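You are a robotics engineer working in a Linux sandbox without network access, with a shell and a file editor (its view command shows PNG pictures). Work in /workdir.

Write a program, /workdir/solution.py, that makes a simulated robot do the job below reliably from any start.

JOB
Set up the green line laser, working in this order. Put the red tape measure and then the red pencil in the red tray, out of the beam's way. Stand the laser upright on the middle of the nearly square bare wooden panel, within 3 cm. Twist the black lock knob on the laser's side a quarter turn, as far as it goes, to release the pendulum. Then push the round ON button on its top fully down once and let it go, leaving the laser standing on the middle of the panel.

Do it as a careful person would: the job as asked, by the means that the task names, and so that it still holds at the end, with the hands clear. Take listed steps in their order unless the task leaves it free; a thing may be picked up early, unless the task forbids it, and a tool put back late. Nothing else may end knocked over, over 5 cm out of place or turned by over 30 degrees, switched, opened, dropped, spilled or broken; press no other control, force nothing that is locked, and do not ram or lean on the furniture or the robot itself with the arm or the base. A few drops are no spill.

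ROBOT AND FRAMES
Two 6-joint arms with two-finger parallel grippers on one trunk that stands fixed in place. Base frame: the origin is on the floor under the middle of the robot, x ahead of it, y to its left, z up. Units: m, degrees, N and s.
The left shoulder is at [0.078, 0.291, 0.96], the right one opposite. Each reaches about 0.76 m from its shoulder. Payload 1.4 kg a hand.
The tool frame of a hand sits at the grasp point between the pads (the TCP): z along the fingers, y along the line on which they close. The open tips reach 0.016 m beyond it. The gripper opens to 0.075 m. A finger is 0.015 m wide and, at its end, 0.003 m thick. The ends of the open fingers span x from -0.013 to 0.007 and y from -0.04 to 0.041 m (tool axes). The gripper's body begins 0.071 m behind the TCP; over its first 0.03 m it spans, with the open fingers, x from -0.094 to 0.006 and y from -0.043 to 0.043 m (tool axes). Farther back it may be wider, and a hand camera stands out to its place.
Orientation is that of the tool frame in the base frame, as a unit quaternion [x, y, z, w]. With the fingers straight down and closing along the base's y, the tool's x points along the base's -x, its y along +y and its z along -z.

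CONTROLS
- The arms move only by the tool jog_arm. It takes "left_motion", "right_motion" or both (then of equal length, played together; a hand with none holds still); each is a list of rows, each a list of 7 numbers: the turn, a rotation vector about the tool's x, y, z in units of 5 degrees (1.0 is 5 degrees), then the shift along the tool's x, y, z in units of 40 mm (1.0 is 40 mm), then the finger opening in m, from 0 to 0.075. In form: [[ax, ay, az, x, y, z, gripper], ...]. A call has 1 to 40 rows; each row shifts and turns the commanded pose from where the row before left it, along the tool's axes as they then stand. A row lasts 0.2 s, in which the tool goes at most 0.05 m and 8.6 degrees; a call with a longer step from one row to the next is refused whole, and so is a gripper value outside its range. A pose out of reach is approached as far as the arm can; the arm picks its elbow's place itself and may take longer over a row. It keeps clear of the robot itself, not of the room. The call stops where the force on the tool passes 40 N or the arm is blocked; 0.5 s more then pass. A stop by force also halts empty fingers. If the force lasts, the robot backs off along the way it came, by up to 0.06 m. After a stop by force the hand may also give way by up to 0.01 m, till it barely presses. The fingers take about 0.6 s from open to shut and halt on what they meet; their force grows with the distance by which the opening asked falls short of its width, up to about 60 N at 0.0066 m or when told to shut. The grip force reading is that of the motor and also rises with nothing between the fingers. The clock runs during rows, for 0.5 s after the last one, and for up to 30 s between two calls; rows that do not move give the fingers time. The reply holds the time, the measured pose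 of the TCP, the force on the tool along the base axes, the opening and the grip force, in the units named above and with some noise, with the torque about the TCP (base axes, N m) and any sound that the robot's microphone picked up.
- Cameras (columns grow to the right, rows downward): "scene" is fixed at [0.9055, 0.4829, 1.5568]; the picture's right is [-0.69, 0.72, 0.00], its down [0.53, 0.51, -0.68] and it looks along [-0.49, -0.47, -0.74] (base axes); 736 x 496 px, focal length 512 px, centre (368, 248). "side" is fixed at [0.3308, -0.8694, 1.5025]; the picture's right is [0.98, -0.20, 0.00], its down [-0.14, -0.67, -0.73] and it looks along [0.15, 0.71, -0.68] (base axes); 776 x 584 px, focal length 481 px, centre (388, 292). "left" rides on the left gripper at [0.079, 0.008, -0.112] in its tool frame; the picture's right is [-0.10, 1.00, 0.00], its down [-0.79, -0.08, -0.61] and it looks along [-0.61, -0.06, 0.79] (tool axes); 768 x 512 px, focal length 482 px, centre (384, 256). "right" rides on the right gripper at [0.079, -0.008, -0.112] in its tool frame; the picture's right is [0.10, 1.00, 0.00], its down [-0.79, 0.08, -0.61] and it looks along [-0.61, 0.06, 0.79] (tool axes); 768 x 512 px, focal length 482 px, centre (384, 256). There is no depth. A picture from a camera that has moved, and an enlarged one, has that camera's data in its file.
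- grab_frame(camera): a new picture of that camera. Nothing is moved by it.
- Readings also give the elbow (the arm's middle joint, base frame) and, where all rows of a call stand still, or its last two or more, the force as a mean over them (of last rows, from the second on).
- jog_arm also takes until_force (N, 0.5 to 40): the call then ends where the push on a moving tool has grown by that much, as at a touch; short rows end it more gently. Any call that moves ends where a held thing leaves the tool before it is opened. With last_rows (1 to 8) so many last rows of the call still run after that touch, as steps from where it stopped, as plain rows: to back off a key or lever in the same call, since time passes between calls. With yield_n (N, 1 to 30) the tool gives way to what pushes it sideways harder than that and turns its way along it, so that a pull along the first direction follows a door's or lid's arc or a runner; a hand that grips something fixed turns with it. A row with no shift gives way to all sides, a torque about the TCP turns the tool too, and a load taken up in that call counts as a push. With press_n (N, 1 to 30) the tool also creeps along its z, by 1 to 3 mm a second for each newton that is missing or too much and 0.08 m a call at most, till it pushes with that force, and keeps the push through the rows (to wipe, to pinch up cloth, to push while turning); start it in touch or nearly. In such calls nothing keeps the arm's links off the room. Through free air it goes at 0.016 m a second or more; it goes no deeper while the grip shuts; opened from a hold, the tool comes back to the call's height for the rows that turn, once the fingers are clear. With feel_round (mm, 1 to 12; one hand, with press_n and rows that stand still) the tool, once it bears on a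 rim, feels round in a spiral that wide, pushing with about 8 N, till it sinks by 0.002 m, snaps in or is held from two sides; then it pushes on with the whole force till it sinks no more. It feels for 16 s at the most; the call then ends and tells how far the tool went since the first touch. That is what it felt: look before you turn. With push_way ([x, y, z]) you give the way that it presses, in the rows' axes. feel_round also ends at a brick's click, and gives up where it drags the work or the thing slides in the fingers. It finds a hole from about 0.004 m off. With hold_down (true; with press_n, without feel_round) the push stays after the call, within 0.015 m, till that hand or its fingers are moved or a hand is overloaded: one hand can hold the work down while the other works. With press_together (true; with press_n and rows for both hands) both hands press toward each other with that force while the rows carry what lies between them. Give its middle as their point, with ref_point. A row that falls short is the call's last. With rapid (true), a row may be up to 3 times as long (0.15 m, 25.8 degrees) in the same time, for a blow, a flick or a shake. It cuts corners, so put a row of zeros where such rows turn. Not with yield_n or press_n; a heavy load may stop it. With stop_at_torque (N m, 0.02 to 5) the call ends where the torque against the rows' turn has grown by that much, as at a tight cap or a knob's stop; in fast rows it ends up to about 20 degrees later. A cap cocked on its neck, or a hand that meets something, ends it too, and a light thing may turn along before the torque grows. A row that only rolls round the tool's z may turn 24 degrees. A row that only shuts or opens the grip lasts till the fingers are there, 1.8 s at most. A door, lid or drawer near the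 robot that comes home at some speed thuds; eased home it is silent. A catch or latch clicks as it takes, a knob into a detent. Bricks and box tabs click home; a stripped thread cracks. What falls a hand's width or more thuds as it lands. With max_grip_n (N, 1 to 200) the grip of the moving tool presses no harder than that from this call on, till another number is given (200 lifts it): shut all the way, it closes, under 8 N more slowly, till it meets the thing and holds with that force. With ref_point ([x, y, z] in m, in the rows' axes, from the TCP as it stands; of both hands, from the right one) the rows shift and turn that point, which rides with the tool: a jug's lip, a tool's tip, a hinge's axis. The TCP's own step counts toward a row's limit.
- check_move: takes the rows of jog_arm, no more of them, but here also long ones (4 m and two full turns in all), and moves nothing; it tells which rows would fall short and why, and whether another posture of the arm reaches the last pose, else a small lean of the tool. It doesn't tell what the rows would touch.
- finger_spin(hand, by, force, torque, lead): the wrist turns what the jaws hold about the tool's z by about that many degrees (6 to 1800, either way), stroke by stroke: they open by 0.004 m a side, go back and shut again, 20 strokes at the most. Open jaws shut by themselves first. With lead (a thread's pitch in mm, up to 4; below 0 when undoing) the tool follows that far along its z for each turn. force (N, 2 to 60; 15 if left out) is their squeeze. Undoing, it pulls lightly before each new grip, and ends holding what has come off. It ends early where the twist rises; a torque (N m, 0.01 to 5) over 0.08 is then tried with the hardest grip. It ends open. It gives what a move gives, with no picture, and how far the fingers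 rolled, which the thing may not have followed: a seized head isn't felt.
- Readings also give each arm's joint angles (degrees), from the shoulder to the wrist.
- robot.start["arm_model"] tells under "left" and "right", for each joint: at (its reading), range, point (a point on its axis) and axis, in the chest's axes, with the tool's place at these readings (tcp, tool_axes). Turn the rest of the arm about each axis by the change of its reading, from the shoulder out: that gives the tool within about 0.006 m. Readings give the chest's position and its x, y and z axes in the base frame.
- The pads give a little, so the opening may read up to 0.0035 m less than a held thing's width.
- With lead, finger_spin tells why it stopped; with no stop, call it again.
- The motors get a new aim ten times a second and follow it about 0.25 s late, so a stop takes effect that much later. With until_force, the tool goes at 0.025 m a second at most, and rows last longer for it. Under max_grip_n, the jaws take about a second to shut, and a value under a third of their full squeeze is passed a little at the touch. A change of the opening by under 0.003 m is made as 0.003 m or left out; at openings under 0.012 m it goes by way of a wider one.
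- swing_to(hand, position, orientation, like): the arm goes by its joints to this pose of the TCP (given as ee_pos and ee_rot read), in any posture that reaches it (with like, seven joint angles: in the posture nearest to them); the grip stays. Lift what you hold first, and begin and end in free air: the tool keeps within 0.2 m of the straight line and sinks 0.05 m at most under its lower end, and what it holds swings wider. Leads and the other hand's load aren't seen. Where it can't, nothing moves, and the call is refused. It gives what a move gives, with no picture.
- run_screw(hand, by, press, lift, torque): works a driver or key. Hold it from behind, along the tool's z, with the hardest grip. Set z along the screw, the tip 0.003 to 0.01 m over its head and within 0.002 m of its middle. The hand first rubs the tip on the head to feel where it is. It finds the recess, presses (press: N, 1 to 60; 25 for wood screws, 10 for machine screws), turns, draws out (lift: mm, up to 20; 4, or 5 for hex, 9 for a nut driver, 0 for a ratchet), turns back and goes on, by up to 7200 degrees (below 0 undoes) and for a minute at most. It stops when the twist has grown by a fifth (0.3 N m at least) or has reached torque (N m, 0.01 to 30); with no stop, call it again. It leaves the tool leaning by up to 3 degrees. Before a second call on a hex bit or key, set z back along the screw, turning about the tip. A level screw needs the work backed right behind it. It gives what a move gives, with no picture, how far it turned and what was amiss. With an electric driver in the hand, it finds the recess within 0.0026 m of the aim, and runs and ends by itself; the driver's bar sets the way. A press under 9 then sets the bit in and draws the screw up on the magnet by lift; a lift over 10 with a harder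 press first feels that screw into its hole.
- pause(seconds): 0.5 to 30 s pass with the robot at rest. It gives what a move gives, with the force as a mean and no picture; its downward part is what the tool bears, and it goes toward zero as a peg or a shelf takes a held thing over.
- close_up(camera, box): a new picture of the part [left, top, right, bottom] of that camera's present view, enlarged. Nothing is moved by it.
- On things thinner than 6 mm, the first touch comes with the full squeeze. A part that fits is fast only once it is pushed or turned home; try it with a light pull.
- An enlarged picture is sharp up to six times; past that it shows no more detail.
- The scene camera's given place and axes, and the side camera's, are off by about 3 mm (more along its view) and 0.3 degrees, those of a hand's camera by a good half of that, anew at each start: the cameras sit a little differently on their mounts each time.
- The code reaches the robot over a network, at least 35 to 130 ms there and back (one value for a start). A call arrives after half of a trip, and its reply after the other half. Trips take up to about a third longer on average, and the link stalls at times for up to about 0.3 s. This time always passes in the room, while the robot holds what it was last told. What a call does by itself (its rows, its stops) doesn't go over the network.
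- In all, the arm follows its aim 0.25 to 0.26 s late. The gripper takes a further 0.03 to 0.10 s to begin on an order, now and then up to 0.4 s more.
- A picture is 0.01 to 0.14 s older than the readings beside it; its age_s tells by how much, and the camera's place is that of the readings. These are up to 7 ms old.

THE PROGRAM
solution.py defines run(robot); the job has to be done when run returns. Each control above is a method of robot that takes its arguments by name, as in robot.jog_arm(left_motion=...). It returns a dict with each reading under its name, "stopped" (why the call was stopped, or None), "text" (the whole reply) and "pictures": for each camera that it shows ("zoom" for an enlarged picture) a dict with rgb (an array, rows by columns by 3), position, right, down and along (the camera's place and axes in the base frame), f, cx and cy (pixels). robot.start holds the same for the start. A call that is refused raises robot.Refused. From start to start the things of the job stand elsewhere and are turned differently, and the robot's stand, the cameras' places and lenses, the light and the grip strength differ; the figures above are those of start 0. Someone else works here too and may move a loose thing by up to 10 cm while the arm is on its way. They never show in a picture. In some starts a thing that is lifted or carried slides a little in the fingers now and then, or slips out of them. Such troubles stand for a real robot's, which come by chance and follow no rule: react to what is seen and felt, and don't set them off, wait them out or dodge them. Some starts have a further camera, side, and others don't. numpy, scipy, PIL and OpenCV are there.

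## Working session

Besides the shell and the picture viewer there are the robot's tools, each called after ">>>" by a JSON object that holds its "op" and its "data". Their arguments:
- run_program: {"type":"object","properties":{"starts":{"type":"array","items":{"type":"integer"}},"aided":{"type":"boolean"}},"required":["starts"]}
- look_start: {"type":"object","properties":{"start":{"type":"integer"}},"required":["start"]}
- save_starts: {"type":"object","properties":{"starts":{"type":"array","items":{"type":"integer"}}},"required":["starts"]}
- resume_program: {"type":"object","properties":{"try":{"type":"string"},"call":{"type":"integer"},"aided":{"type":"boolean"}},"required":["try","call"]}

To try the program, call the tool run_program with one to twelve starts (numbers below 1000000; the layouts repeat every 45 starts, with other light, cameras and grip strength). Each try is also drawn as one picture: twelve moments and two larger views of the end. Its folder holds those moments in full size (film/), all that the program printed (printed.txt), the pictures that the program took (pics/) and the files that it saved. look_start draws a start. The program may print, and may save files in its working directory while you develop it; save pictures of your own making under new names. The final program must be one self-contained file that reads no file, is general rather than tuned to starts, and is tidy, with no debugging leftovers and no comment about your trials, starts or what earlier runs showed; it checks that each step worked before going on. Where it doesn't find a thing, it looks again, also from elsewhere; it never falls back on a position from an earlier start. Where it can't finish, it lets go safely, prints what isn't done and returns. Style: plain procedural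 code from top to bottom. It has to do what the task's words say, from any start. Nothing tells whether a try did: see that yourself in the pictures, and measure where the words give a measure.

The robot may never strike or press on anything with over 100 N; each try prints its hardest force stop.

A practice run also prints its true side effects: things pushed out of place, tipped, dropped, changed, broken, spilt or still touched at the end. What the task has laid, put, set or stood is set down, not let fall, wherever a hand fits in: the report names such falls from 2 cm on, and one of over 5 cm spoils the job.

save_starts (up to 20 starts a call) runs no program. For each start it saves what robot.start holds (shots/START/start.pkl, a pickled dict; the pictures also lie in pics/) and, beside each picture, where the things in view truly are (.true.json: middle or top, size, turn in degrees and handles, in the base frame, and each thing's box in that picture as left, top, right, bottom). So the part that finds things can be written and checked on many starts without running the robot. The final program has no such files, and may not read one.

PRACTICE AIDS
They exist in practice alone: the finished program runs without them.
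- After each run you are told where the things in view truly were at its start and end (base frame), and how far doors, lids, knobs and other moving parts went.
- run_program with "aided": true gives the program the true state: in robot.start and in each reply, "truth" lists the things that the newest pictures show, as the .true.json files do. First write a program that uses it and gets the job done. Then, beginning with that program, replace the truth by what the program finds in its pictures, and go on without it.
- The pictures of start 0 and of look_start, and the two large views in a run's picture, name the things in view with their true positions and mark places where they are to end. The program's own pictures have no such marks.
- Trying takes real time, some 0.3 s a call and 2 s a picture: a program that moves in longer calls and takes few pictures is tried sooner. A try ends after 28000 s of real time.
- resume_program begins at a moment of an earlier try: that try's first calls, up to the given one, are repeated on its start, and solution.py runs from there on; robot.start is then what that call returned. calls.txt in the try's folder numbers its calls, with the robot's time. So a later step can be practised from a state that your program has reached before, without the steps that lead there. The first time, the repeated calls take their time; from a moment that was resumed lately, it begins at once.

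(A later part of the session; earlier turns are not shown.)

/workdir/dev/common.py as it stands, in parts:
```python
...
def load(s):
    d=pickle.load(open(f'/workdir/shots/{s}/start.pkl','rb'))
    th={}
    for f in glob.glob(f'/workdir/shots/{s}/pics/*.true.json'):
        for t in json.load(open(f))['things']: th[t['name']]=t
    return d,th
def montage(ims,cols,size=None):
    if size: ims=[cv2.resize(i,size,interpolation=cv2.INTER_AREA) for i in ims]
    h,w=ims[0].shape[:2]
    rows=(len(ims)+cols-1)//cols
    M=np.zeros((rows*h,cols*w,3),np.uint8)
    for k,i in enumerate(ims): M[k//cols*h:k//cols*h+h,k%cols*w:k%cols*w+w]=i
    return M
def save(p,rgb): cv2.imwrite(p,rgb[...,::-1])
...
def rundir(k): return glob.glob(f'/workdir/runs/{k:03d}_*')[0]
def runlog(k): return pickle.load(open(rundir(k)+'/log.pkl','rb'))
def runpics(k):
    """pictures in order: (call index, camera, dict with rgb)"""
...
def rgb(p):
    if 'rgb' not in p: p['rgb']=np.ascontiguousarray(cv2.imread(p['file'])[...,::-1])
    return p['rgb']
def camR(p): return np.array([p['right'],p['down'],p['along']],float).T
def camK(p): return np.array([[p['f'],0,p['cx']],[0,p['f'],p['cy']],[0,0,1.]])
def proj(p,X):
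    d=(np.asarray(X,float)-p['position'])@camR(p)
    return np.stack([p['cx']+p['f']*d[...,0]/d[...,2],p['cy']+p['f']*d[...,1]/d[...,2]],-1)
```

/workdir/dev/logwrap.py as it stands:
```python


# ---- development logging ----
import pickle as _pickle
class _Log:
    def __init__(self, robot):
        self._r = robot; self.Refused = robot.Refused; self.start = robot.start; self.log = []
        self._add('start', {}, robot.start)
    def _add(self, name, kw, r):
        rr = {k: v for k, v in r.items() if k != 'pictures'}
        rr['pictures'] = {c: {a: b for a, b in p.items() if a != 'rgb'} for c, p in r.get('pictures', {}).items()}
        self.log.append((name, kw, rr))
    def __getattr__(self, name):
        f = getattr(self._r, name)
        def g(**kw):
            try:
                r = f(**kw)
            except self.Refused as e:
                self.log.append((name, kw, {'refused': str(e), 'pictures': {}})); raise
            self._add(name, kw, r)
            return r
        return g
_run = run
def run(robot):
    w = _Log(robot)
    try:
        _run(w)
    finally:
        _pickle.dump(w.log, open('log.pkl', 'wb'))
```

View /workdir/dev/z.png

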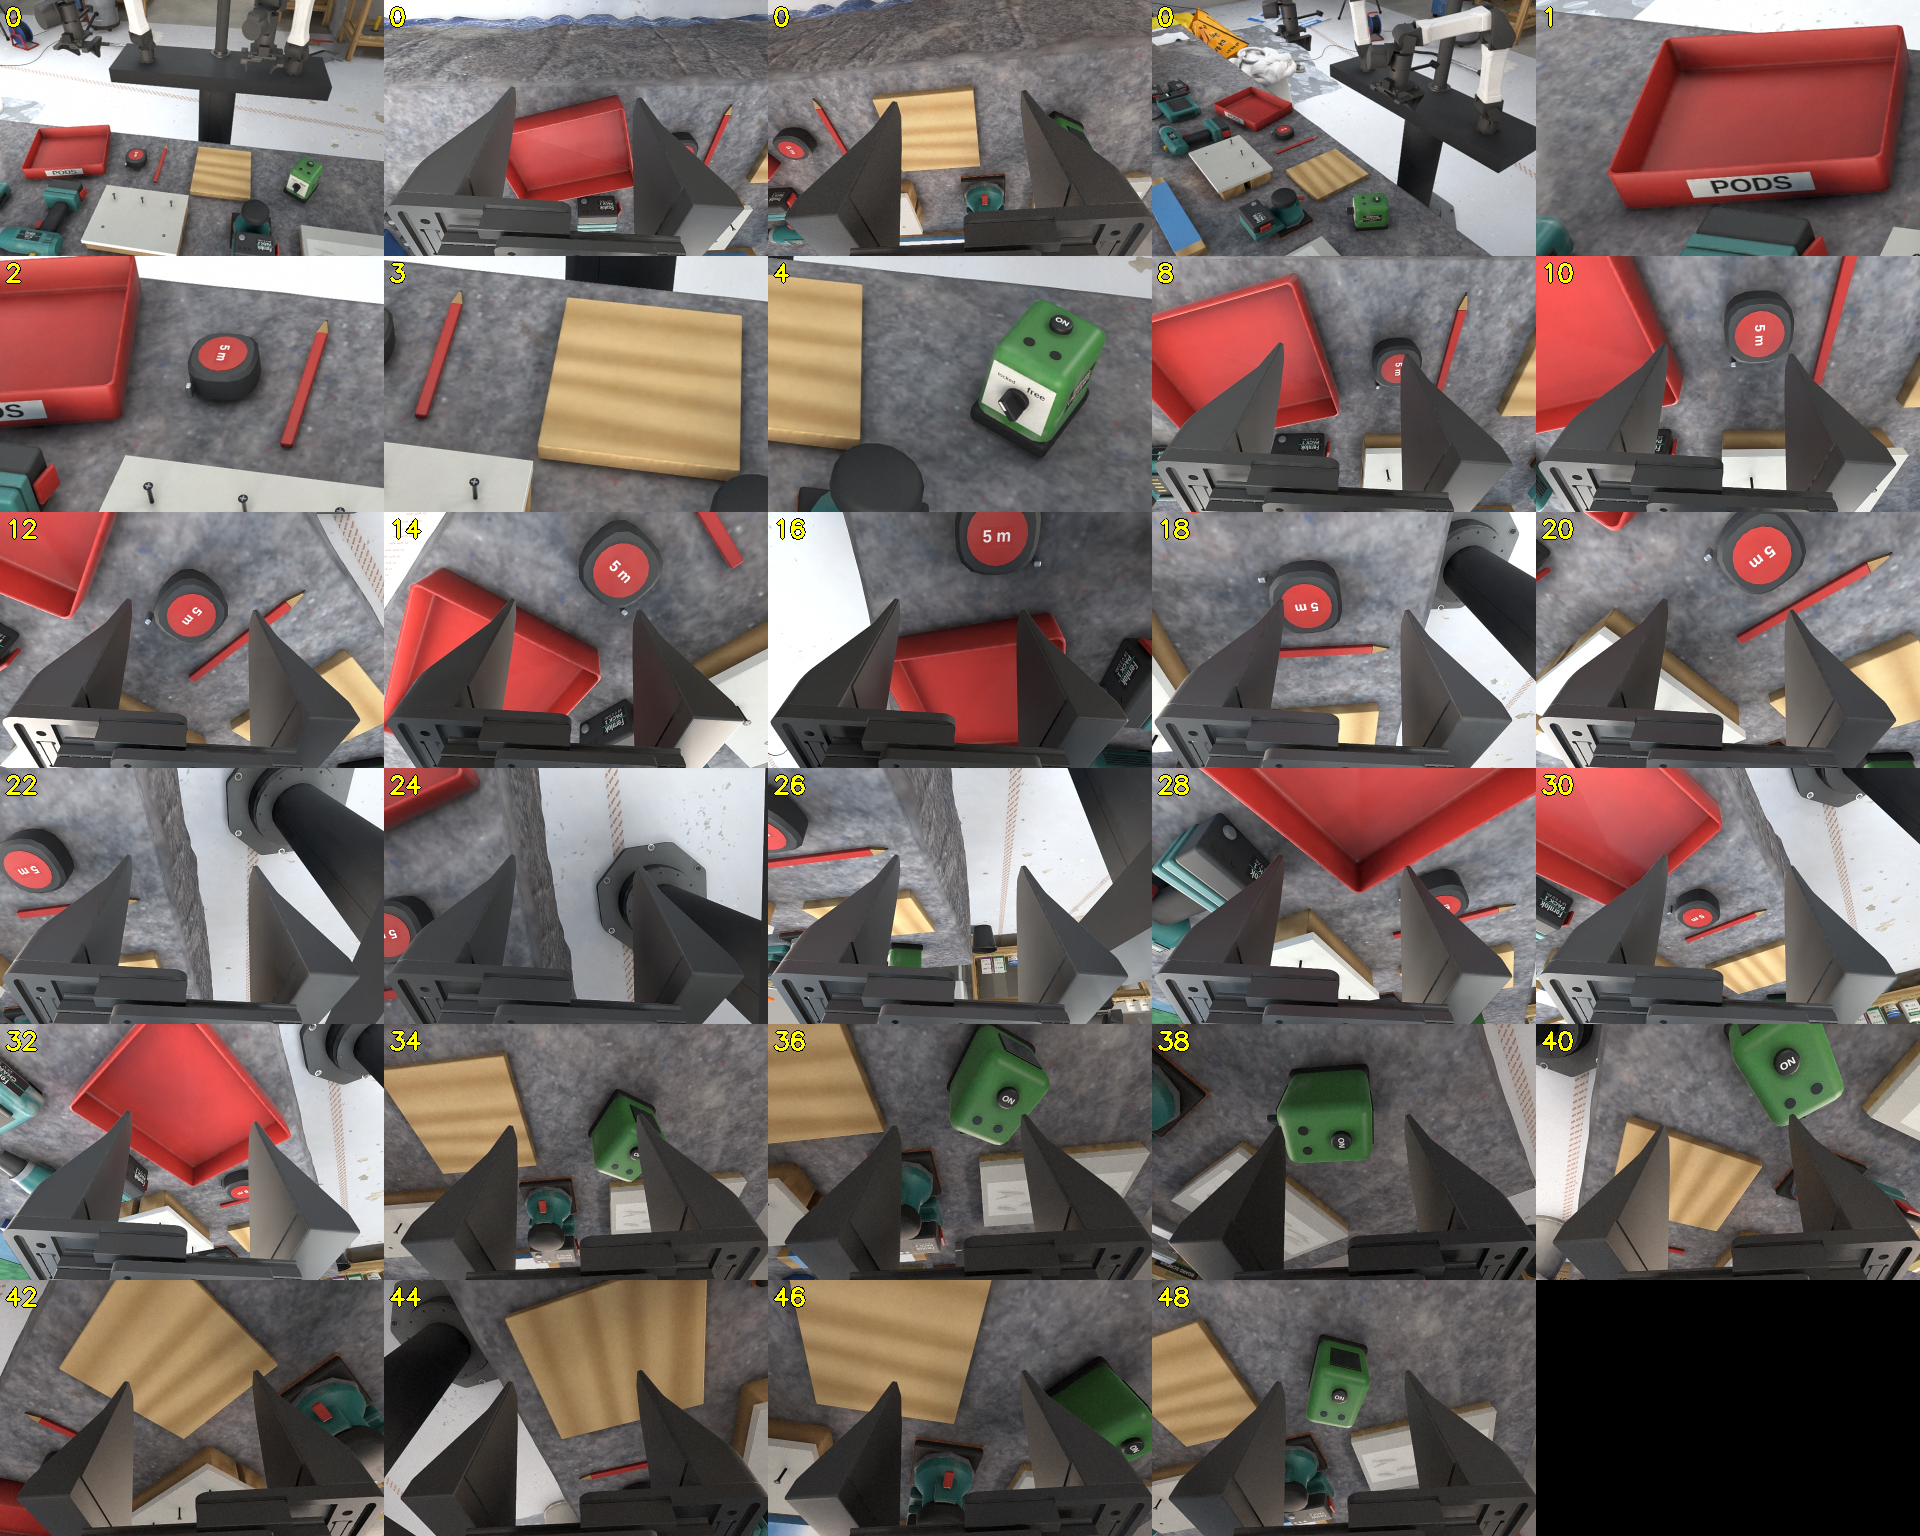

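```bash
cd /workdir/dev; cat > match.py <<'E'
from common import *
import time
TZ=0.72; RES=0.001
X0,Y0,NX,NY=0.2,-0.8,800,1400
def planeH(p,z=TZ):
    R=camR(p); A=np.array([[0,RES,X0-p['position'][0]],[RES,0,Y0-p['position'][1]],[0,0,z-p['position'][2]]])
    K=camK(p); K[:2,2]-=0.5
    return K@R.T@A
def ortho(p,mask=None):
    im=rgb(p).astype(np.float32)
    H=planeH(p)
    o=cv2.warpPerspective(cv2.GaussianBlur(im,(0,0),0.8),H,(NY,NX),flags=cv2.INTER_LINEAR|cv2.WARP_INVERSE_MAP)
    m=np.ones(im.shape[:2],np.uint8) if mask is None else mask
    m=cv2.warpPerspective(m,H,(NY,NX),flags=cv2.INTER_NEAREST|cv2.WARP_INVERSE_MAP)
    return o,m
def band(o,m):
    g=np.log(o.mean(2)+8); sat=(o.max(2)-o.min(2))/(o.max(2)+1)
    m=cv2.erode(((m>0)&(sat<0.3)).astype(np.uint8),np.ones((5,5))).astype(np.float32)
    b=lambda s:cv2.GaussianBlur(g*m,(0,0),s)/(cv2.GaussianBlur(m,(0,0),s)+1e-4)
    d=(b(1.2)-b(5))*m
    d/=np.sqrt(cv2.GaussianBlur(d*d,(0,0),6))+0.01
    return d,m
def reference(ps):
    acc=np.zeros((NX,NY),np.float32);w=acc.copy()
    for p in ps:
        d,m=band(*ortho(p)); acc+=d*m; w+=m
    return acc/np.maximum(w,1),w>0
def handmask(p):
    m=np.ones((512,768),np.uint8); m[380:]=0
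    cv2.fillPoly(m,[np.array([[262,160],[280,200],[280,400],[0,400]]),np.array([[500,160],[490,400],[768,400]])],0)
    return m
def locate(p,ref,refm,search=45):
    p=dict(p); 
    for it,(S,h) in enumerate(((search,24),(6,16))):
        d,m=band(*ortho(p,handmask(p)))
        obj=[];img=[];H=planeH(p)
        for x in range(S+h,NX-S-h,16):
            for y in range(S+h,NY-S-h,16):
                if m[x-h:x+h,y-h:y+h].mean()<0.8 or not refm[x,y]: continue
                if np.hypot(X0+x*RES-p['position'][0],Y0+y*RES-p['position'][1])>0.45: continue
                c=cv2.matchTemplate(ref[x-h-S:x+h+S,y-h-S:y+h+S],d[x-h:x+h,y-h:y+h],cv2.TM_CCOEFF_NORMED)
                _,v,_,(b,a)=cv2.minMaxLoc(c)
                if v<0.4 or min(a,b)<1 or max(a,b)>2*S-1: continue
                da=(c[a-1,b]-c[a+1,b])/(2*(c[a-1,b]-2*v+c[a+1,b]));db=(c[a,b-1]-c[a,b+1])/(2*(c[a,b-1]-2*v+c[a,b+1]))
                obj.append([X0+(x+a+da-S)*RES,Y0+(y+b+db-S)*RES,TZ]); q=H@[y,x,1]; img.append(q[:2]/q[2]+0.5)
        if len(obj)<10: return None
        obj=np.array(obj);img=np.array(img)
        R=camR(p); rv=cv2.Rodrigues(R.T)[0]; tv=(-R.T@p['position']).reshape(3,1)
        Hh,inl=cv2.findHomography(obj[:,:2],img,cv2.RANSAC,3.0 if it==0 else 1.2)
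        inl=inl.ravel()>0
        ok,rv,tv=cv2.solvePnP(obj[inl],img[inl],camK(p),None,rv,tv,True)
        R=cv2.Rodrigues(rv)[0].T
        p.update(position=(-R@tv).ravel(),right=R[:,0],down=R[:,1],along=R[:,2])
    p['obj']=obj[inl];p['img']=img[inl];p['n']=len(obj)
    p['rms']=np.sqrt(((proj(p,obj[inl])-img[inl])**2).sum(1).mean())
    return p
if __name__=='__main__':
    import sys
    k=int(sys.argv[1])
    L,P=runpics(k)
    ref,refm=reference([p for i,c,p in P if c=='zoom' and p['camera']=='scene'])
    cv2.imwrite('z.png',np.clip(ref*50+128,0,255))
    out=[]
    for i,c,p in P:
        if c not in('left','right'): continue
        t=time.time();q=locate(p,ref,refm)
        j=i
        while c+'_ee_pos' not in L[j][2]: j-=1
        r=L[j][2]
        if q is None: print(i,c,'fail');continue
        D=camR(q)@camR(p).T
        tcp=np.array(r[c+'_ee_pos']); tt=q['position']+D@(tcp-p['position'])
        print(i,c,len(q['obj']),q['n'],'%.2f'%q['rms'],'rot',np.round(Rot.from_matrix(D).as_rotvec(degrees=True),1),'tcp',np.round((tt-tcp)*1000,1),r[c+'_joint angles'],'%.1f'%(time.time()-t))
        q.pop('rgb',None);p.pop('rgb',None);out.append((i,c,p,q,r))
    pickle.dump((L[0][2],out),open(f'loc{k}.pkl','wb'))
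E
python3 match.py 6
```

```text
0 right 86 109 0.43 rot [ 2.7  2.  -5.2] tcp [16.2 10.8  1.6] [-29.6, 5.8, 0.0, 97.3, 77.0, 90.7, -29.6] 0.6
0 left 134 184 0.38 rot [-0.5 -2.8 -0.3] tcp [12.8 -1.7 -4.2] [27.9, 10.0, 0.0, 92.0, 78.0, 89.8, 27.7] 0.6
8 right 149 162 0.59 rot [ 1.1  3.  -5.3] tcp [12.4  2.1  1.2] [-0.3, 29.8, 0.0, 79.9, 70.0, 90.0, -0.2] 0.6
10 right 81 89 0.46 rot [ 0.8  3.1 -5.3] tcp [11.  -0.6  1.4] [5.6, 54.0, 0.0, 54.5, 70.8, 89.9, 5.7] 0.5
12 right 81 106 0.56 rot [ 0.4  3.3 -5.5] tcp [ 7.5 -2.1 -0.6] [9.5, 53.3, 0.0, 58.1, 69.6, 89.9, -35.1] 0.5
14 right 54 62 0.53 rot [ 0.9  3.  -4.9] tcp [12.1  0.4 -0.3] [2.4, 51.3, 0.0, 61.8, 67.8, 90.0, 47.0] 0.5
16 right 62 74 0.46 rot [ 0.5  2.9 -5.1] tcp [12.6 -1.  -1. ] [1.0, 42.9, 0.0, 76.7, 61.4, 90.0, 90.4] 0.5
18 right 92 102 0.37 rot [ 0.4  3.2 -5.4] tcp [ 5.2 -4.2 -2. ] [11.8, 45.2, 0.0, 72.5, 63.0, 90.0, -77.7] 0.5
20 right 59 72 0.52 rot [-0.2  8.3 -5.2] tcp [-17.7  -7.2 -25.5] [11.7, 70.1, 0.0, 20.9, 79.9, 90.0, -40.6] 0.5
22 right 33 52 0.45 rot [ 0.6  1.8 -5.3] tcp [16.2 -0.6  5.5] [17.7, 10.9, 0.0, 121.1, 47.5, 89.8, -63.8] 0.5
24 right 23 31 0.33 rot [-1.5  1.2 -5.4] tcp [10.8 -2.6  1.1] [28.2, 24.6, 0.0, 112.3, 58.0, 109.4, -50.9] 0.5
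26 right 67 88 0.34 rot [ 0.9  5.  -4.4] tcp [6.3 0.2 0.5] [3.4, 4.6, 0.0, 128.7, 41.6, 65.8, -77.5] 0.5
28 right 43 49 0.34 rot [ 3.3  8.9 -4.8] tcp [-22.6  10.9 -26.9] [-8.5, 69.9, 0.0, 19.9, 80.9, 81.2, -70.7] 0.5
30 right 81 94 0.37 rot [ 2.1  2.5 -4.9] tcp [16.7  5.4  6.3] [-13.6, 20.0, 0.0, 99.9, 60.1, 81.3, -75.0] 0.5
32 right 27 32 0.44 rot [ 3.8  2.2 -4.5] tcp [10.4  7.3 -6.4] [-30.9, 49.3, 0.0, 44.7, 83.8, 81.5, -92.5] 0.5
34 left 125 131 0.35 rot [ 0.2 -2.5 -0.5] tcp [13.4 -0.4 -3.5] [7.2, 29.9, 0.0, 73.1, 76.9, 90.1, 7.3] 0.5
36 left 56 59 0.37 rot [ 0.3 -4.8 -0.5] tcp [20.7 -1.2  5.6] [2.8, 60.8, 0.0, 31.0, 89.1, 90.2, 2.8] 0.5
38 left 44 62 0.49 rot [ 0.8 -2.7 -0.6] tcp [10.6 -0.2 -5.5] [-1.7, 50.9, 0.0, 50.2, 79.4, 90.1, 57.6] 0.5
40 left 79 102 0.43 rot [ 0.2 -2.6 -0.2] tcp [12.1 -0.5 -4.1] [7.1, 51.9, 0.0, 48.7, 80.0, 90.1, -52.4] 0.6
42 left 71 91 0.43 rot [-0.6 -3.7 -0.3] tcp [13.9 -3.9  0.5] [22.5, 65.6, 0.0, 25.5, 88.3, 90.0, -18.9] 0.5
44 left 44 58 0.35 rot [-0.3 -2.8 -0.1] tcp [10.  -3.6 -2.8] [25.8, 51.0, 0.0, 55.0, 74.4, 90.1, -74.9] 0.5
46 left 61 65 0.49 rot [-0.1 -2.7 -0.7] tcp [ 8.3 -1.1 -5.5] [17.7, 61.1, 0.0, 36.4, 83.2, 90.1, 36.0] 0.5
48 left 88 91 0.32 rot [ 0.8 -2.4 -0.3] tcp [13.4 -0.1 -4.6] [-4.8, 41.3, 0.0, 54.4, 85.0, 90.1, -15.5] 0.5[ WARN:0@1.221] global loadsave.cpp:1063 imwrite_ Unsupported depth image for selected encoder is fallbacked to CV_8U.
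```

```bash
cd /workdir/dev; cat > kin.py <<'E'
from common import *
J=[0,1,3,4,5,6]
class Kin:
    def __init__(s,start,h):
        m=start['arm_model'][h]; C=np.array(start['chest position']); C=np.array([0,0,0.96])
        s.at=np.radians(np.array(m['at'])[J]); s.pt=np.array(m['point'])[J]+C; s.ax=np.array(m['axis'])[J]; s.ax/=np.linalg.norm(s.ax,axis=1)[:,None]
        s.tcp=np.array(m['tcp'])+C; s.R=Rot.from_matrix(np.array(m['tool_axes']).T).as_matrix()
    def fk(s,q,full=False):
        R=np.eye(3);t=np.zeros(3);pts=[];axs=[]
        for k in range(6):
            pts.append(R@s.pt[k]+t);axs.append(R@s.ax[k])
            Q=Rot.from_rotvec(s.ax[k]*(q[k]-s.at[k])).as_matrix()
            t=t+R@(s.pt[k]-Q@s.pt[k]);R=R@Q
        if full: return R@s.tcp+t,R@s.R,np.array(pts),np.array(axs)
        return R@s.tcp+t,R@s.R
def joints(r,h): return np.radians(np.array(r[h+'_joint angles'])[J])
def pose(r,h): return np.array(r[h+'_ee_pos']),Rot.from_quat(r[h+'_ee_rot']).as_matrix()
if __name__=='__main__':
    st,out=pickle.load(open('loc6.pkl','rb'))
    for h in ('left','right'):
        K=Kin(st,h); p,R,pts,axs=K.fk(np.radians([0,0,90,90,90,0]),True); print(h,p,'\n',R,'\n',pts,'\n',axs)
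    for i,c,p,q,r in out:
        K=Kin(st,c); a,A=K.fk(joints(r,c)); b,B=pose(r,c)
        print(i,c,'fk',np.round((a-b)*1000,1),np.round(Rot.from_matrix(A@B.T).as_rotvec(degrees=True),2),'cam in tool',B.T@(p['position']-b),B.T@p['along'],p['age_s'])
E
python3 kin.py
```

```text
left [0.281  0.3    1.0437] 
 [[-1.      0.0001  0.0001]
 [ 0.0001  1.     -0.0001]
 [-0.0001 -0.0001 -1.    ]] 
 [[0.06   0.3    0.9191]
 [0.08   0.3    0.96  ]
 [0.08   0.3    1.224 ]
 [0.325  0.3    1.2841]
 [0.3645 0.3    1.21  ]
 [0.325  0.3    1.1748]] 
 [[ 0.      0.     -1.    ]
 [-0.      1.      0.    ]
 [-0.      1.      0.    ]
 [-0.      1.      0.    ]
 [ 1.      0.      0.0002]
 [-0.0002  0.0001  1.    ]]
right [ 0.281  -0.2999  1.0437] 
 [[-1.     -0.     -0.    ]
 [-0.      1.     -0.0001]
 [ 0.     -0.0001 -1.    ]] 
 [[ 0.06   -0.3     0.9191]
 [ 0.08   -0.3     0.96  ]
 [ 0.0799 -0.3     1.224 ]
 [ 0.3249 -0.3     1.284 ]
 [ 0.3645 -0.3     1.21  ]
 [ 0.3251 -0.3     1.1747]] 
 [[ 0.      0.      1.    ]
 [-0.      1.      0.    ]
 [-0.      1.     -0.    ]
 [-0.      1.     -0.    ]
 [-1.     -0.      0.    ]
 [-0.     -0.0001 -1.    ]]
0 right fk [-0.1  0.3 -0.3] [0.12 0.09 0.  ] cam in tool [ 0.0787 -0.0071 -0.1124] [-0.6092  0.0594  0.7909] 0.046
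0 left fk [0.3 0.  0.1] [ 0.04 -0.14  0.03] cam in tool [ 0.0788  0.0075 -0.113 ] [-0.6097 -0.0595  0.7904] 0.025
8 right fk [ 0.4 -0.1 -0.1] [-0.01 -0.07  0.02] cam in tool [ 0.0783 -0.0073 -0.1122] [-0.6104  0.0603  0.7897] 0.026
10 right fk [ 0.1 -0.2  0. ] [-0.07  0.   -0.1 ] cam in tool [ 0.0787 -0.0071 -0.1122] [-0.6091  0.0581  0.791 ] 0.052
12 right fk [-0.1  0.1 -0.2] [-0.04  0.02  0.04] cam in tool [ 0.0779 -0.0069 -0.112 ] [-0.6094  0.0591  0.7906] 0.045
14 right fk [ 0.1 -0.4 -0.2] [-0.03  0.03 -0.04] cam in tool [ 0.079  -0.0071 -0.1124] [-0.6085  0.0583  0.7914] 0.054
16 right fk [-0.3  0.4 -0.5] [-0.02  0.03  0.12] cam in tool [ 0.0798 -0.0075 -0.1122] [-0.6089  0.061   0.7909] 0.044
18 right fk [ 0.1 -0.4 -0.1] [ 0.09 -0.04 -0.09] cam in tool [ 0.0785 -0.0078 -0.1117] [-0.611   0.0594  0.7894] 0.033
20 right fk [-0.2 -0.2  0.2] [-0.09 -0.02 -0.07] cam in tool [ 0.077  -0.0083 -0.1141] [-0.6195  0.049   0.7834] 0.049
22 right fk [-0.1  0.4 -0.1] [ 0.04 -0.07  0.1 ] cam in tool [ 0.0773 -0.0098 -0.1135] [-0.6124  0.0527  0.7888] 0.032
24 right fk [ 0. -0.  0.] [0.01 0.05 0.03] cam in tool [ 0.0783 -0.0081 -0.1125] [-0.6101  0.0607  0.79  ] 0.048
26 right fk [ 0.1 -0.1 -0. ] [-0.02  0.01 -0.03] cam in tool [ 0.0783 -0.008  -0.1119] [-0.6086  0.0591  0.7913] 0.032
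28 right fk [-0.1 -0.  -0.1] [-0.03  0.12  0.09] cam in tool [ 0.0761 -0.0147 -0.1105] [-0.619   0.0324  0.7847] 0.043
30 right fk [-0.1 -0.2  0. ] [ 0.03  0.03 -0.11] cam in tool [ 0.0789 -0.0066 -0.1107] [-0.6089  0.0626  0.7908] 0.049
32 right fk [ 0.  -0.1 -0.5] [ 0.08  0.15 -0.05] cam in tool [ 0.0778 -0.0093 -0.1142] [-0.6087  0.0549  0.7914] 0.052
34 left fk [-0.1  0.2 -0. ] [-0.03  0.11  0.1 ] cam in tool [ 0.0788  0.0078 -0.1129] [-0.6086 -0.0596  0.7912] 0.024
36 left fk [-0.  -0.4  0.3] [-0.11 -0.04 -0.  ] cam in tool [ 0.078   0.0077 -0.1131] [-0.6172 -0.0619  0.7844] 0.05
38 left fk [0.2 0.2 0.5] [ 0.01 -0.07  0.06] cam in tool [ 0.0793  0.008  -0.1131] [-0.6097 -0.0593  0.7904] 0.054
40 left fk [-0.5  0.2  0.2] [-0.02  0.02  0.09] cam in tool [ 0.079   0.0072 -0.1132] [-0.6088 -0.0593  0.7911] 0.037
42 left fk [ 0.1 -0.2 -0.3] [-0.03 -0.02 -0.18] cam in tool [ 0.079   0.0079 -0.1127] [-0.6078 -0.0613  0.7917] 0.043
44 left fk [-0.2  0.1 -0.3] [-0.01  0.09  0.01] cam in tool [ 0.0791  0.0077 -0.113 ] [-0.6091 -0.0605  0.7908] 0.04
46 left fk [0.1 0.  0.1] [ 0.07 -0.1  -0.01] cam in tool [ 0.0799  0.0083 -0.1115] [-0.6044 -0.0554  0.7947] 0.027
48 left fk [ 0.  -0.   0.1] [-0.14  0.02 -0.03] cam in tool [ 0.0791  0.0085 -0.1129] [-0.6087 -0.0618  0.791 ] 0.04
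```

```bash
cd /workdir/dev; cat > fit1.py <<'E'
from kin import *
import sys
for s in range(0,10):
    d,th=load(s)
    for c in ('left','right'):
        p=d['pictures'][c]; b,B=pose(d,c); print(s,c,B.T@(p['position']-b),B.T@p['along'],B.T@p['right'],p['f'])
st,out=pickle.load(open(f'loc{sys.argv[1]}.pkl','rb'))
def ik(K,p,R,q):
    f=lambda q:(lambda a,A:np.r_[a-p,0.3*Rot.from_matrix(A@R.T).as_rotvec()])(*K.fk(q))
    return least_squares(f,q).x
for h in ('left','right'):
    K=Kin(st,h); D=[o for o in out if o[1]==h]
    b,B=pose(st,h); p=st['pictures'][h]; mp=B.T@(p['position']-b); mR=B.T@camR(p)
    for i,c,p,q,r in D:
        Rr=camR(p)@mR.T; Rt=camR(q)@mR.T
        q0=ik(K,p['position']-Rr@mp,Rr,joints(r,h)); q1=ik(K,q['position']-Rt@mp,Rt,q0)
        print(i,h,np.round(np.degrees(q0),1),np.round(np.degrees(q1-q0),1))
E
python3 fit1.py 6
```

```text
0 left [ 0.0791  0.0076 -0.113 ] [-0.6092 -0.0614  0.7907] [-0.0987  0.9951  0.0011] 481.6
0 right [ 0.0798 -0.0074 -0.112 ] [-0.6096  0.0584  0.7906] [0.0962 0.9954 0.0006] 481.6
1 left [ 0.0789  0.0076 -0.1132] [-0.6089 -0.0594  0.7911] [-0.0976  0.9953 -0.0004] 481.6
1 right [ 0.0788 -0.0067 -0.1122] [-0.6089  0.0578  0.7912] [0.0963 0.9954 0.0014] 481.6
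2 left [ 0.0788  0.0076 -0.1132] [-0.6082 -0.0598  0.7916] [-0.0973  0.9953  0.0005] 481.6
2 right [ 0.0778 -0.008  -0.1124] [-0.6073  0.0587  0.7923] [ 0.0958  0.9954 -0.0003] 481.6
3 left [ 0.0791  0.0079 -0.1128] [-0.6105 -0.0576  0.7899] [-0.0972  0.9953 -0.0026] 481.6
3 right [ 0.0789 -0.0067 -0.112 ] [-0.6094  0.0603  0.7905] [ 0.0973  0.9953 -0.0009] 481.6
4 left [ 0.0788  0.0075 -0.1129] [-0.6094 -0.0594  0.7906] [-0.0953  0.9954  0.0012] 481.6
4 right [ 0.0781 -0.0084 -0.1119] [-0.6102  0.0607  0.7899] [0.1002 0.995  0.0009] 481.6
5 left [ 0.0786  0.0075 -0.1128] [-0.6075 -0.0593  0.7921] [-0.0953  0.9954  0.0014] 481.6
5 right [ 0.0788 -0.0069 -0.112 ] [-0.6085  0.0611  0.7911] [ 0.0995  0.995  -0.0005] 481.6
6 left [ 0.079   0.0078 -0.1132] [-0.6102 -0.0598  0.7901] [-0.0969  0.9952  0.0005] 481.6
6 right [ 0.0785 -0.0067 -0.1122] [-0.6097  0.0588  0.7905] [0.097  0.9953 0.0008] 481.6
7 left [ 0.0791  0.008  -0.1129] [-0.6093 -0.0585  0.7908] [-0.0952  0.9954  0.0002] 481.6
7 right [ 0.0783 -0.0072 -0.1123] [-0.6081  0.0604  0.7916] [0.0997 0.9951 0.0006] 481.6
8 left [ 0.0791  0.0076 -0.1132] [-0.6101 -0.0578  0.7902] [-0.0959  0.9954 -0.0012] 481.6
8 right [ 0.0785 -0.0084 -0.112 ] [-0.6106  0.061   0.7896] [ 0.0982  0.9953 -0.001 ] 481.6
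9 left [ 0.0792  0.0077 -0.1131] [-0.6095 -0.0593  0.7906] [-0.097   0.9952 -0.0001] 481.6
9 right [ 0.0785 -0.0086 -0.1122] [-0.6088  0.0598  0.7911] [ 0.0974  0.9953 -0.0003] 481.6
0 left [27.9 10.  92.  78.1 89.7 27.7] [-0.3  0.2  0.3 -3.2  0.8 -0.7]
34 left [ 7.2 29.8 73.2 76.8 90.1  7.3] [ 0.1  0.7 -0.7 -2.5  0.5 -0.4]
36 left [ 2.7 60.7 30.9 88.8 90.2  2.7] [ 0.2  2.3 -6.5 -0.6  0.5 -0.3]
38 left [-1.7 50.7 50.7 79.2 90.1 57.6] [ 0.3 -0.2  1.3 -3.8  0.7 -0.3]
40 left [  7.1  52.   48.5  80.1  90.1 -52.4] [ 0.1  0.4  0.1 -3.   0.5 -0.1]
42 left [ 22.4  65.7  25.4  88.5  90.  -18.9] [ 0.1 -0.6  0.7 -3.8  0.8 -0.2]
44 left [ 25.8  51.1  54.7  74.6  90.2 -74.9] [ 0.2 -0.1  0.9 -3.4  0.9  0.1]
46 left [17.7 61.  37.2 83.1 90.1 36. ] [ 0.1 -1.3  3.3 -4.6  0.7 -0.6]
48 left [ -4.9  41.3  54.5  85.   90.1 -15.6] [ 0.4  0.9 -0.8 -2.5  0.7  0.1]
0 right [-29.6   5.7  97.3  76.9  90.8 -29.6] [ 1.7  5.2 -5.9  3.8 -1.5  6.9]
8 right [-0.3 29.8 79.9 70.  90.  -0.3] [-0.8  6.1 -9.2  6.1 -1.2  4.5]
10 right [ 5.6 54.  54.6 70.7 89.9  5.6] [ -1.    9.3 -17.3  11.   -1.1   4.3]
12 right [  9.6  53.4  57.9  69.6  89.9 -35.1] [ -1.2   8.2 -14.8   9.8  -1.1   4.2]
14 right [ 2.5 51.2 61.9 67.8 90.  47. ] [ -0.7   7.  -12.4   8.3  -1.2   4.2]
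16 right [ 1.1 42.8 76.8 61.4 90.  90.5] [-0.4  5.3 -8.9  6.5 -0.8  4.6]
18 right [ 11.9  45.4  72.2  63.1  89.9 -77.7] [-1.2  5.6 -9.6  6.9 -1.1  4.2]
20 right [ 11.7  70.2  20.   79.6  90.  -40.6] [-1.   6.3 -6.2  7.2 -0.9  4.2]
22 right [ 17.6  11.1 120.4  47.5  89.8 -63.8] [-2.   4.5 -7.2  4.2 -1.1  3.3]
24 right [ 28.2  24.7 112.   58.1 109.4 -51. ] [-2.1  4.9 -6.8  4.8 -0.2  3.6]
26 right [  3.5   4.8 128.6  41.5  65.8 -77.4] [-0.7  4.7 -5.3  3.9 -0.9  4.1]
28 right [ -8.5  73.   13.7  81.3  81.2 -70.7] [ 0.1  3.1 -0.   4.5 -1.3  5.2]
30 right [-13.5  20.1 100.1  60.   81.3 -75. ] [ 0.5  5.5 -9.2  5.7 -1.6  5.5]
32 right [-30.8  49.5  43.7  83.9  81.5 -92.5] [  0.6  15.7 -28.8  16.1  -2.1   5.2]
```

```bash
cd /workdir/dev; cat > rect.py <<'E'
from common import *
def rectify(p,O,U,V,half,res=0.0002):
    n=int(2*half/res); a=(np.arange(n)+0.5)*res-half
    X=O+a[None,:,None]*U+a[:,None,None]*V
    uv=(proj(p,X)-0.5).astype(np.float32)
    im=cv2.remap(rgb(p),uv[...,0],uv[...,1],cv2.INTER_CUBIC)
    im=np.clip((im/255.)**0.7*255,0,255).astype(np.uint8)
    for k in range(-10,11):
        c=int(n/2+k*0.01/res)
        for j in range(-10,11):
            cv2.drawMarker(im,(c,int(n/2+j*0.01/res)),(255,255,0) if j and k else (0,255,255),0,5)
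    return im
def yawR(a): return Rot.from_euler('z',a,degrees=True).as_matrix()
if __name__=='__main__':
    z=pickle.load(open(rundir(4)+'/zooms.pkl','rb'))
    st,out=pickle.load(open('loc6.pkl','rb')); Q={i:q for i,c,p,q,r in out if i}
    R=yawR(58);O=np.array([0.559,0.309,0.72]);X,Y,Z=R.T
    ims=[rectify(z['scene','line laser'],O+Z*0.1,X,-Y,0.06),rectify(z['scene','line laser'],O+Z*0.05-Y*0.045,X,-Z,0.06),rectify(z['side','line laser'],O+Z*0.05+X*0.034,Y,-Z,0.06),
      rectify(Q[36],O+Z*0.1,X,-Y,0.06),rectify(Q[48],O+Z*0.05+Y*0.045,X,-Z,0.06),rectify(Q[16],np.array([0.527,-0.222,0.755]),yawR(4)[:,0],-yawR(4)[:,1],0.06)]
    save('z.png',montage(ims,3))
E
python3 rect.py
```

```text
(no output)
```

View /workdir/dev/z.png

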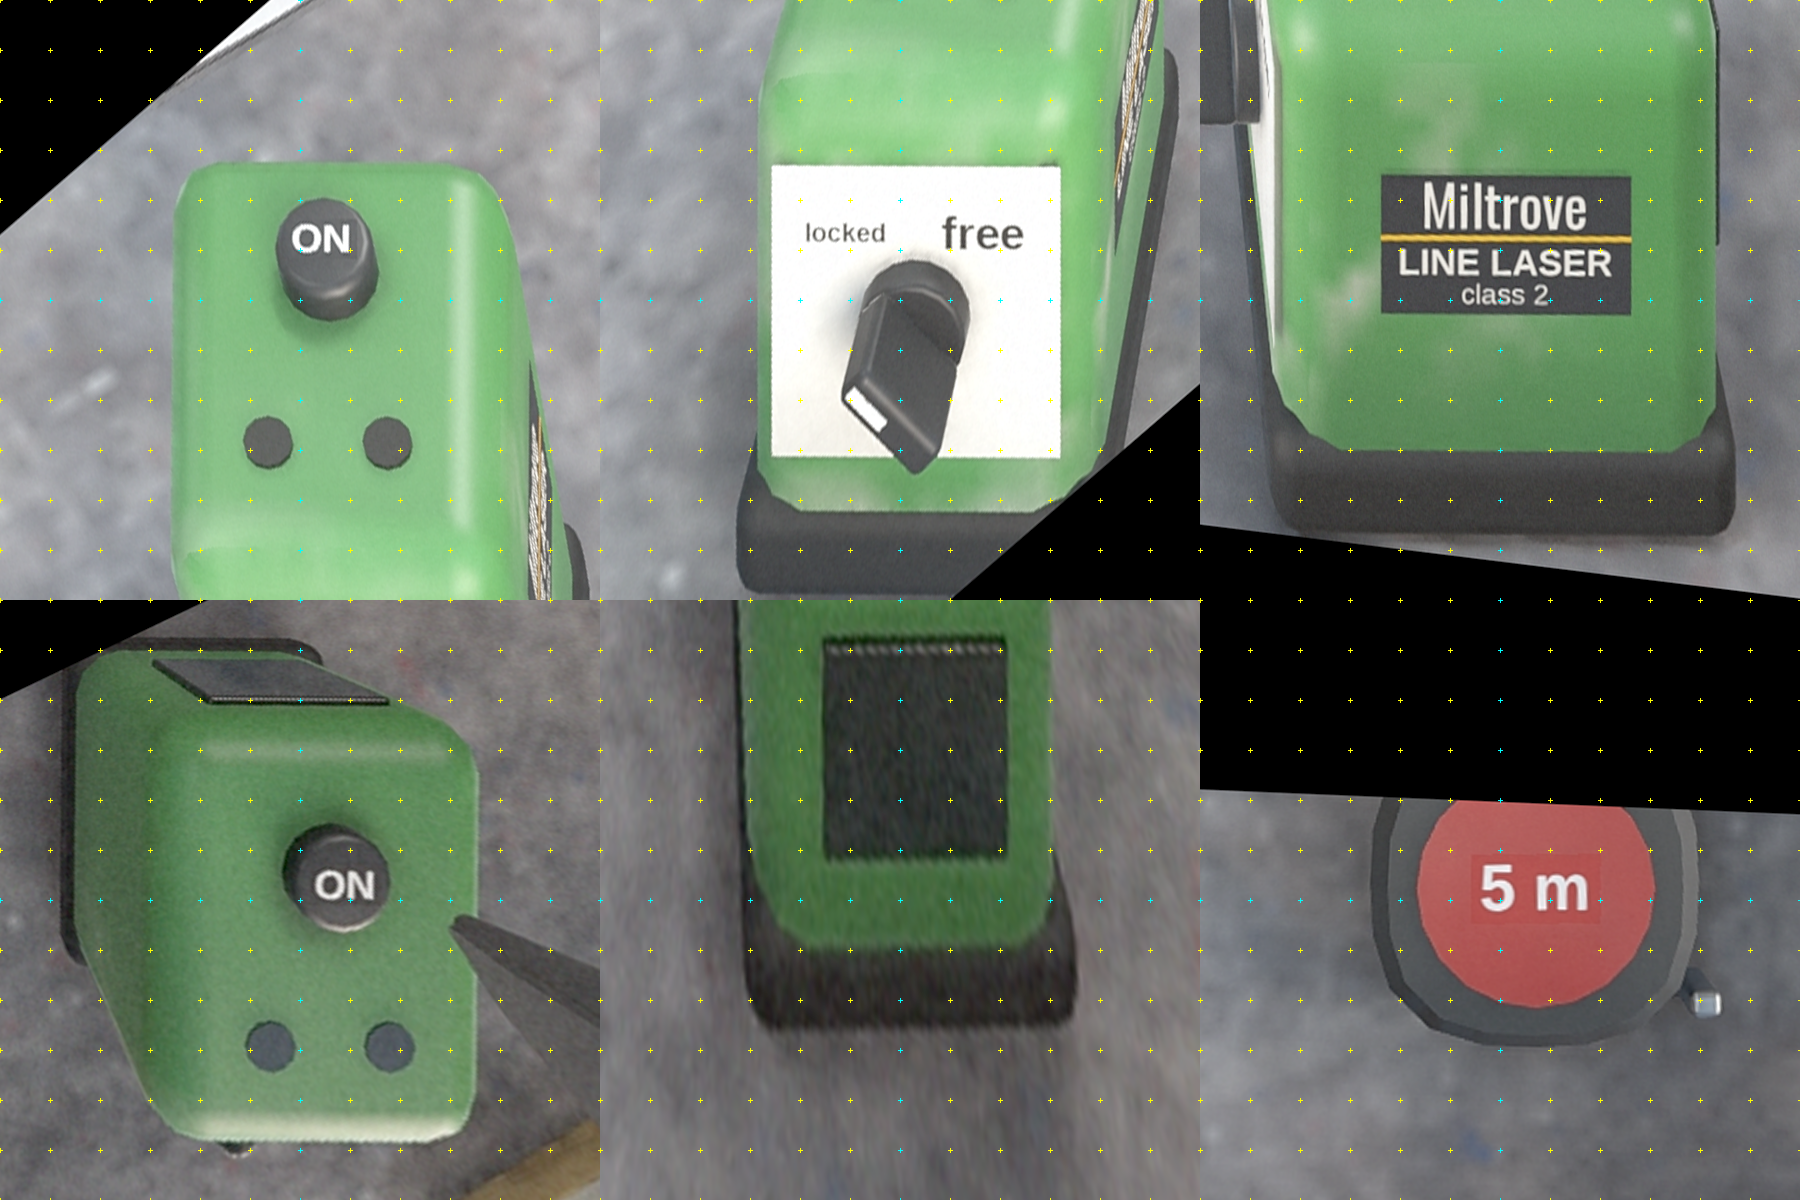

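```bash
cd /workdir/dev; cat > arm0.py <<'E'
import numpy as np, cv2
from scipy.spatial.transform import Rotation as Rot
BASE={'left':np.array([0.06,0.3,0.96]),'right':np.array([0.06,-0.3,0.96])}
DOWN=np.diag([-1.,1,-1])
def Rz(a): return Rot.from_euler('z',a,degrees=True).as_matrix()
def Ry(a): return Rot.from_euler('y',a,degrees=True).as_matrix()
def Rx(a): return Rot.from_euler('x',a,degrees=True).as_matrix()
FORE=np.hypot(0.245,0.06); BEND=np.degrees(np.arctan2(0.06,0.245))
def fk(h,q):
    "q: heading, shoulder, elbow, pitch, yaw, roll (left/right alike)"
    A=Rz(q[0]); p=BASE[h]+A@[0.02,0,0]
    A=A@Ry(q[1]); p=p+A@[0,0,0.264]
    A=A@Ry(q[2]-90); p=p+A@[0.245,0,0.06]
    A=A@Ry(q[3]-90); p=p+A@[0,0,-0.074]
    R=A@Rx(q[4])@Rz(q[5])@DOWN
    return p+R@[0.044,0,0.1663],R
def ik(h,p,R):
    c=p-R@[0.044,0,0.1663]-BASE[h]
    hd=np.degrees(np.arctan2(c[1],c[0]))
    M=Rz(-hd)@R@DOWN
    pitch,yaw,roll=Rot.from_matrix(M).as_euler('YXZ',degrees=True)
    r=np.hypot(c[0],c[1])-0.02+0.074*np.sin(np.radians(pitch)); z=c[2]+0.074*np.cos(np.radians(pitch))
    k=(r*r+z*z-0.264**2-FORE**2)/(2*0.264*FORE)
    if abs(k)>1: return None
    e=np.arccos(k)
    sh=np.degrees(np.arctan2(r,z)-np.arctan2(FORE*np.sin(e),0.264+FORE*np.cos(e)))
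    el=np.degrees(e)+BEND
    return np.array([hd,sh,el,pitch+180-sh-el,yaw,roll])
def qread(r,h):
    q=np.array(r[h+'_joint angles'])[[0,1,3,4,5,6]]; s=1 if h=='left' else -1
    return np.array([-s*q[0],q[1],q[2],q[3],s*(q[4]-90),s*q[5]])
def pose(r,h): return np.array(r[h+'_ee_pos']),Rot.from_quat(r[h+'_ee_rot']).as_matrix()
def proj(p,X):
    d=np.asarray(X)-p['position']
    z=d@p['along']
    return np.array([p['cx']+p['f']*(d@p['right'])/z,p['cy']+p['f']*(d@p['down'])/z])
E
cat > ex2.py <<'E'
cmd={}
def send(robot,h,poses,grip=0.075,still=2,**kw):
    p0,R0=cmd[h]; rows=[]
    for p,R in poses:
        rows.append([*(Rot.from_matrix(R0.T@R).as_rotvec(degrees=True)/5),*(R0.T@(p-p0)/0.04),grip]); p0,R0=p,R
    rows+=[[0,0,0,0,0,0,grip]]*still
    r=robot.jog_arm(**{h+'_motion':[[float(x) for x in row] for row in rows]},**kw)
    q0=ik(h,*cmd[h]); cmd[h]=(p0,R0); q1=ik(h,p0,R0)
    pm,Rm=pose(r,h)
    print(h,'t',r['time_s'],'q',np.round(q1,1),'dq',np.round(q1-q0,1),'lag',np.round(q1-qread(r,h),1),'mm',np.round((pm-p0)*1000,1),'F',r[h+'_wrist_force'],r['stopped'],[k for k in r if 'reach' in k or 'short' in k])
    return r
def jmove(robot,h,q,**kw):
    q0=ik(h,*cmd[h]); n=1
    while True:
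        P=[fk(h,q0+(q-q0)*k/n) for k in range(n+1)]
        if all(np.linalg.norm(a[0]-b[0])<0.035 and Rot.from_matrix(a[1].T@b[1]).magnitude()<0.14 for a,b in zip(P,P[1:])): break
        n+=1
    return send(robot,h,P[1:],**kw)
def zoom(robot,cam,X,half):
    p=robot.start['pictures'][cam]; H,W=p['rgb'].shape[:2]
    u,v=proj(p,X); w=half; hh=half*H/W
    u=np.clip(u,w,W-w);v=np.clip(v,hh,H-hh)
    return robot.close_up(camera=cam,box=[int(u-w),int(v-hh),int(u+w),int(v+hh)])
def run(robot):
    np.set_printoptions(linewidth=250,suppress=True)
    s=robot.start; rng=np.random.default_rng(1)
    for h in ('left','right'): cmd[h]=pose(s,h)
    for x in (0.5,0.68):
      for y in (-0.5,-0.25,0,0.25):
        zoom(robot,'scene',[x,y,0.72],110)
    for h,sg in (('right',-1),('left',1)):
        home=ik(h,*cmd[h]); n=0
        while n<16:
            p=np.array([rng.uniform(0.4,0.65),sg*rng.uniform(0.0,0.4),rng.uniform(0.9,0.93)])
            R=Rz(rng.uniform(-90,90))@Ry(-rng.uniform(-10,45))@Rx(rng.uniform(-15,15))@DOWN
            q=ik(h,p,R)
            if q is None or q[2]<45 or abs(q[3])>78 or abs(q[5])>105: continue
            a=R@[-0.61,0,0.79]; c=p+R@[0.079,0,-0.112]; hit=c+(a+0.25*R@[0.79,0,0.61])*(c[2]-0.72)/-(a+0.25*R@[0.79,0,0.61])[2]
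            if a[2]>-0.5 or not 0.48<hit[0]<0.7: continue
            n+=1
            jmove(robot,h,q); robot.grab_frame(camera=h)
            if n in (3,6):
                for cam in s['pictures']:
                    if cam in ('scene','side'): zoom(robot,cam,p+R@[0,0,-0.07],110)
        print('small steps')
        for d in (0.3,0.3,0.3,0.3,0.3,1,-0.3,-0.3,-0.3,-0.3,-0.3,-0.3,-0.3,-1):
            jmove(robot,h,ik(h,*cmd[h])+d,still=0)
        jmove(robot,h,home)
E
python3 -c "
from common import *
from arm0 import *
for i,(n,kw,r) in enumerate(runlog(6)):
    if n=='jog_arm' and i%3==0:
      for h in ('left','right'):
        p,R=pose(r,h); print(h,ik(h,p,R)-qread(r,h),fk(h,qread(r,h))[0]-p)
"; cat arm0.py ex2.py logwrap.py > ../solution.py
```

```text
left [ 0.0569  0.0292  0.015   0.052  -0.1095 -0.0863] [ 0.0002 -0.0001  0.0001]
right [ 0.0299 -0.054  -0.0228  0.0366  0.0324 -0.0296] [-0.0001 -0.0003 -0.0003]
left [ 0.0409  0.0396  0.0028  0.0538 -0.1095 -0.0704] [ 0.0002 -0.      0.0001]
right [ 0.0265 -0.0088  0.0222 -0.0201  0.0607  0.0725] [ 0.     -0.0003  0.    ]
left [ 0.0409  0.0396  0.0028  0.0538 -0.1095 -0.0704] [ 0.0002 -0.      0.0001]
right [-0.0505  0.0218 -0.16    0.1106  0.012  -0.0631] [-0.0004  0.0003 -0.0005]
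left [ 0.025   0.0499 -0.0094  0.0556 -0.1096 -0.0545] [0.0002 0.0001 0.0001]
right [-0.0725  0.0612 -0.0933  0.1103 -0.0203 -0.0267] [-0.0001  0.0004 -0.0001]
left [ 0.025   0.0499 -0.0094  0.0556 -0.1096 -0.0545] [0.0002 0.0001 0.0001]
right [-0.0069 -0.5872  1.1546 -0.6895  0.031  -0.085 ] [-0.0001 -0.     -0.0001]
left [-0.0592 -0.0554  0.047  -0.1045  0.0426 -0.041 ] [-0.0002  0.0002 -0.0001]
right [ 0.0328  0.1494 -0.3026  0.2194 -0.0226  0.0624] [-0.0002 -0.0001 -0.0001]
left [-0.0293  0.155  -0.2476  0.0653  0.015  -0.0594] [-0.0006  0.0002  0.0002]
right [-0.0194  0.01    0.055  -0.0566  0.0281  0.0028] [0.     0.0001 0.0003]
left [ 0.0262  0.1572 -0.2805  0.1922 -0.1035 -0.0234] [0.     0.0001 0.    ]
right [-0.0714 -0.     -0.0384 -0.0453  0.0311  0.0554] [-0.      0.0006 -0.0002]
```

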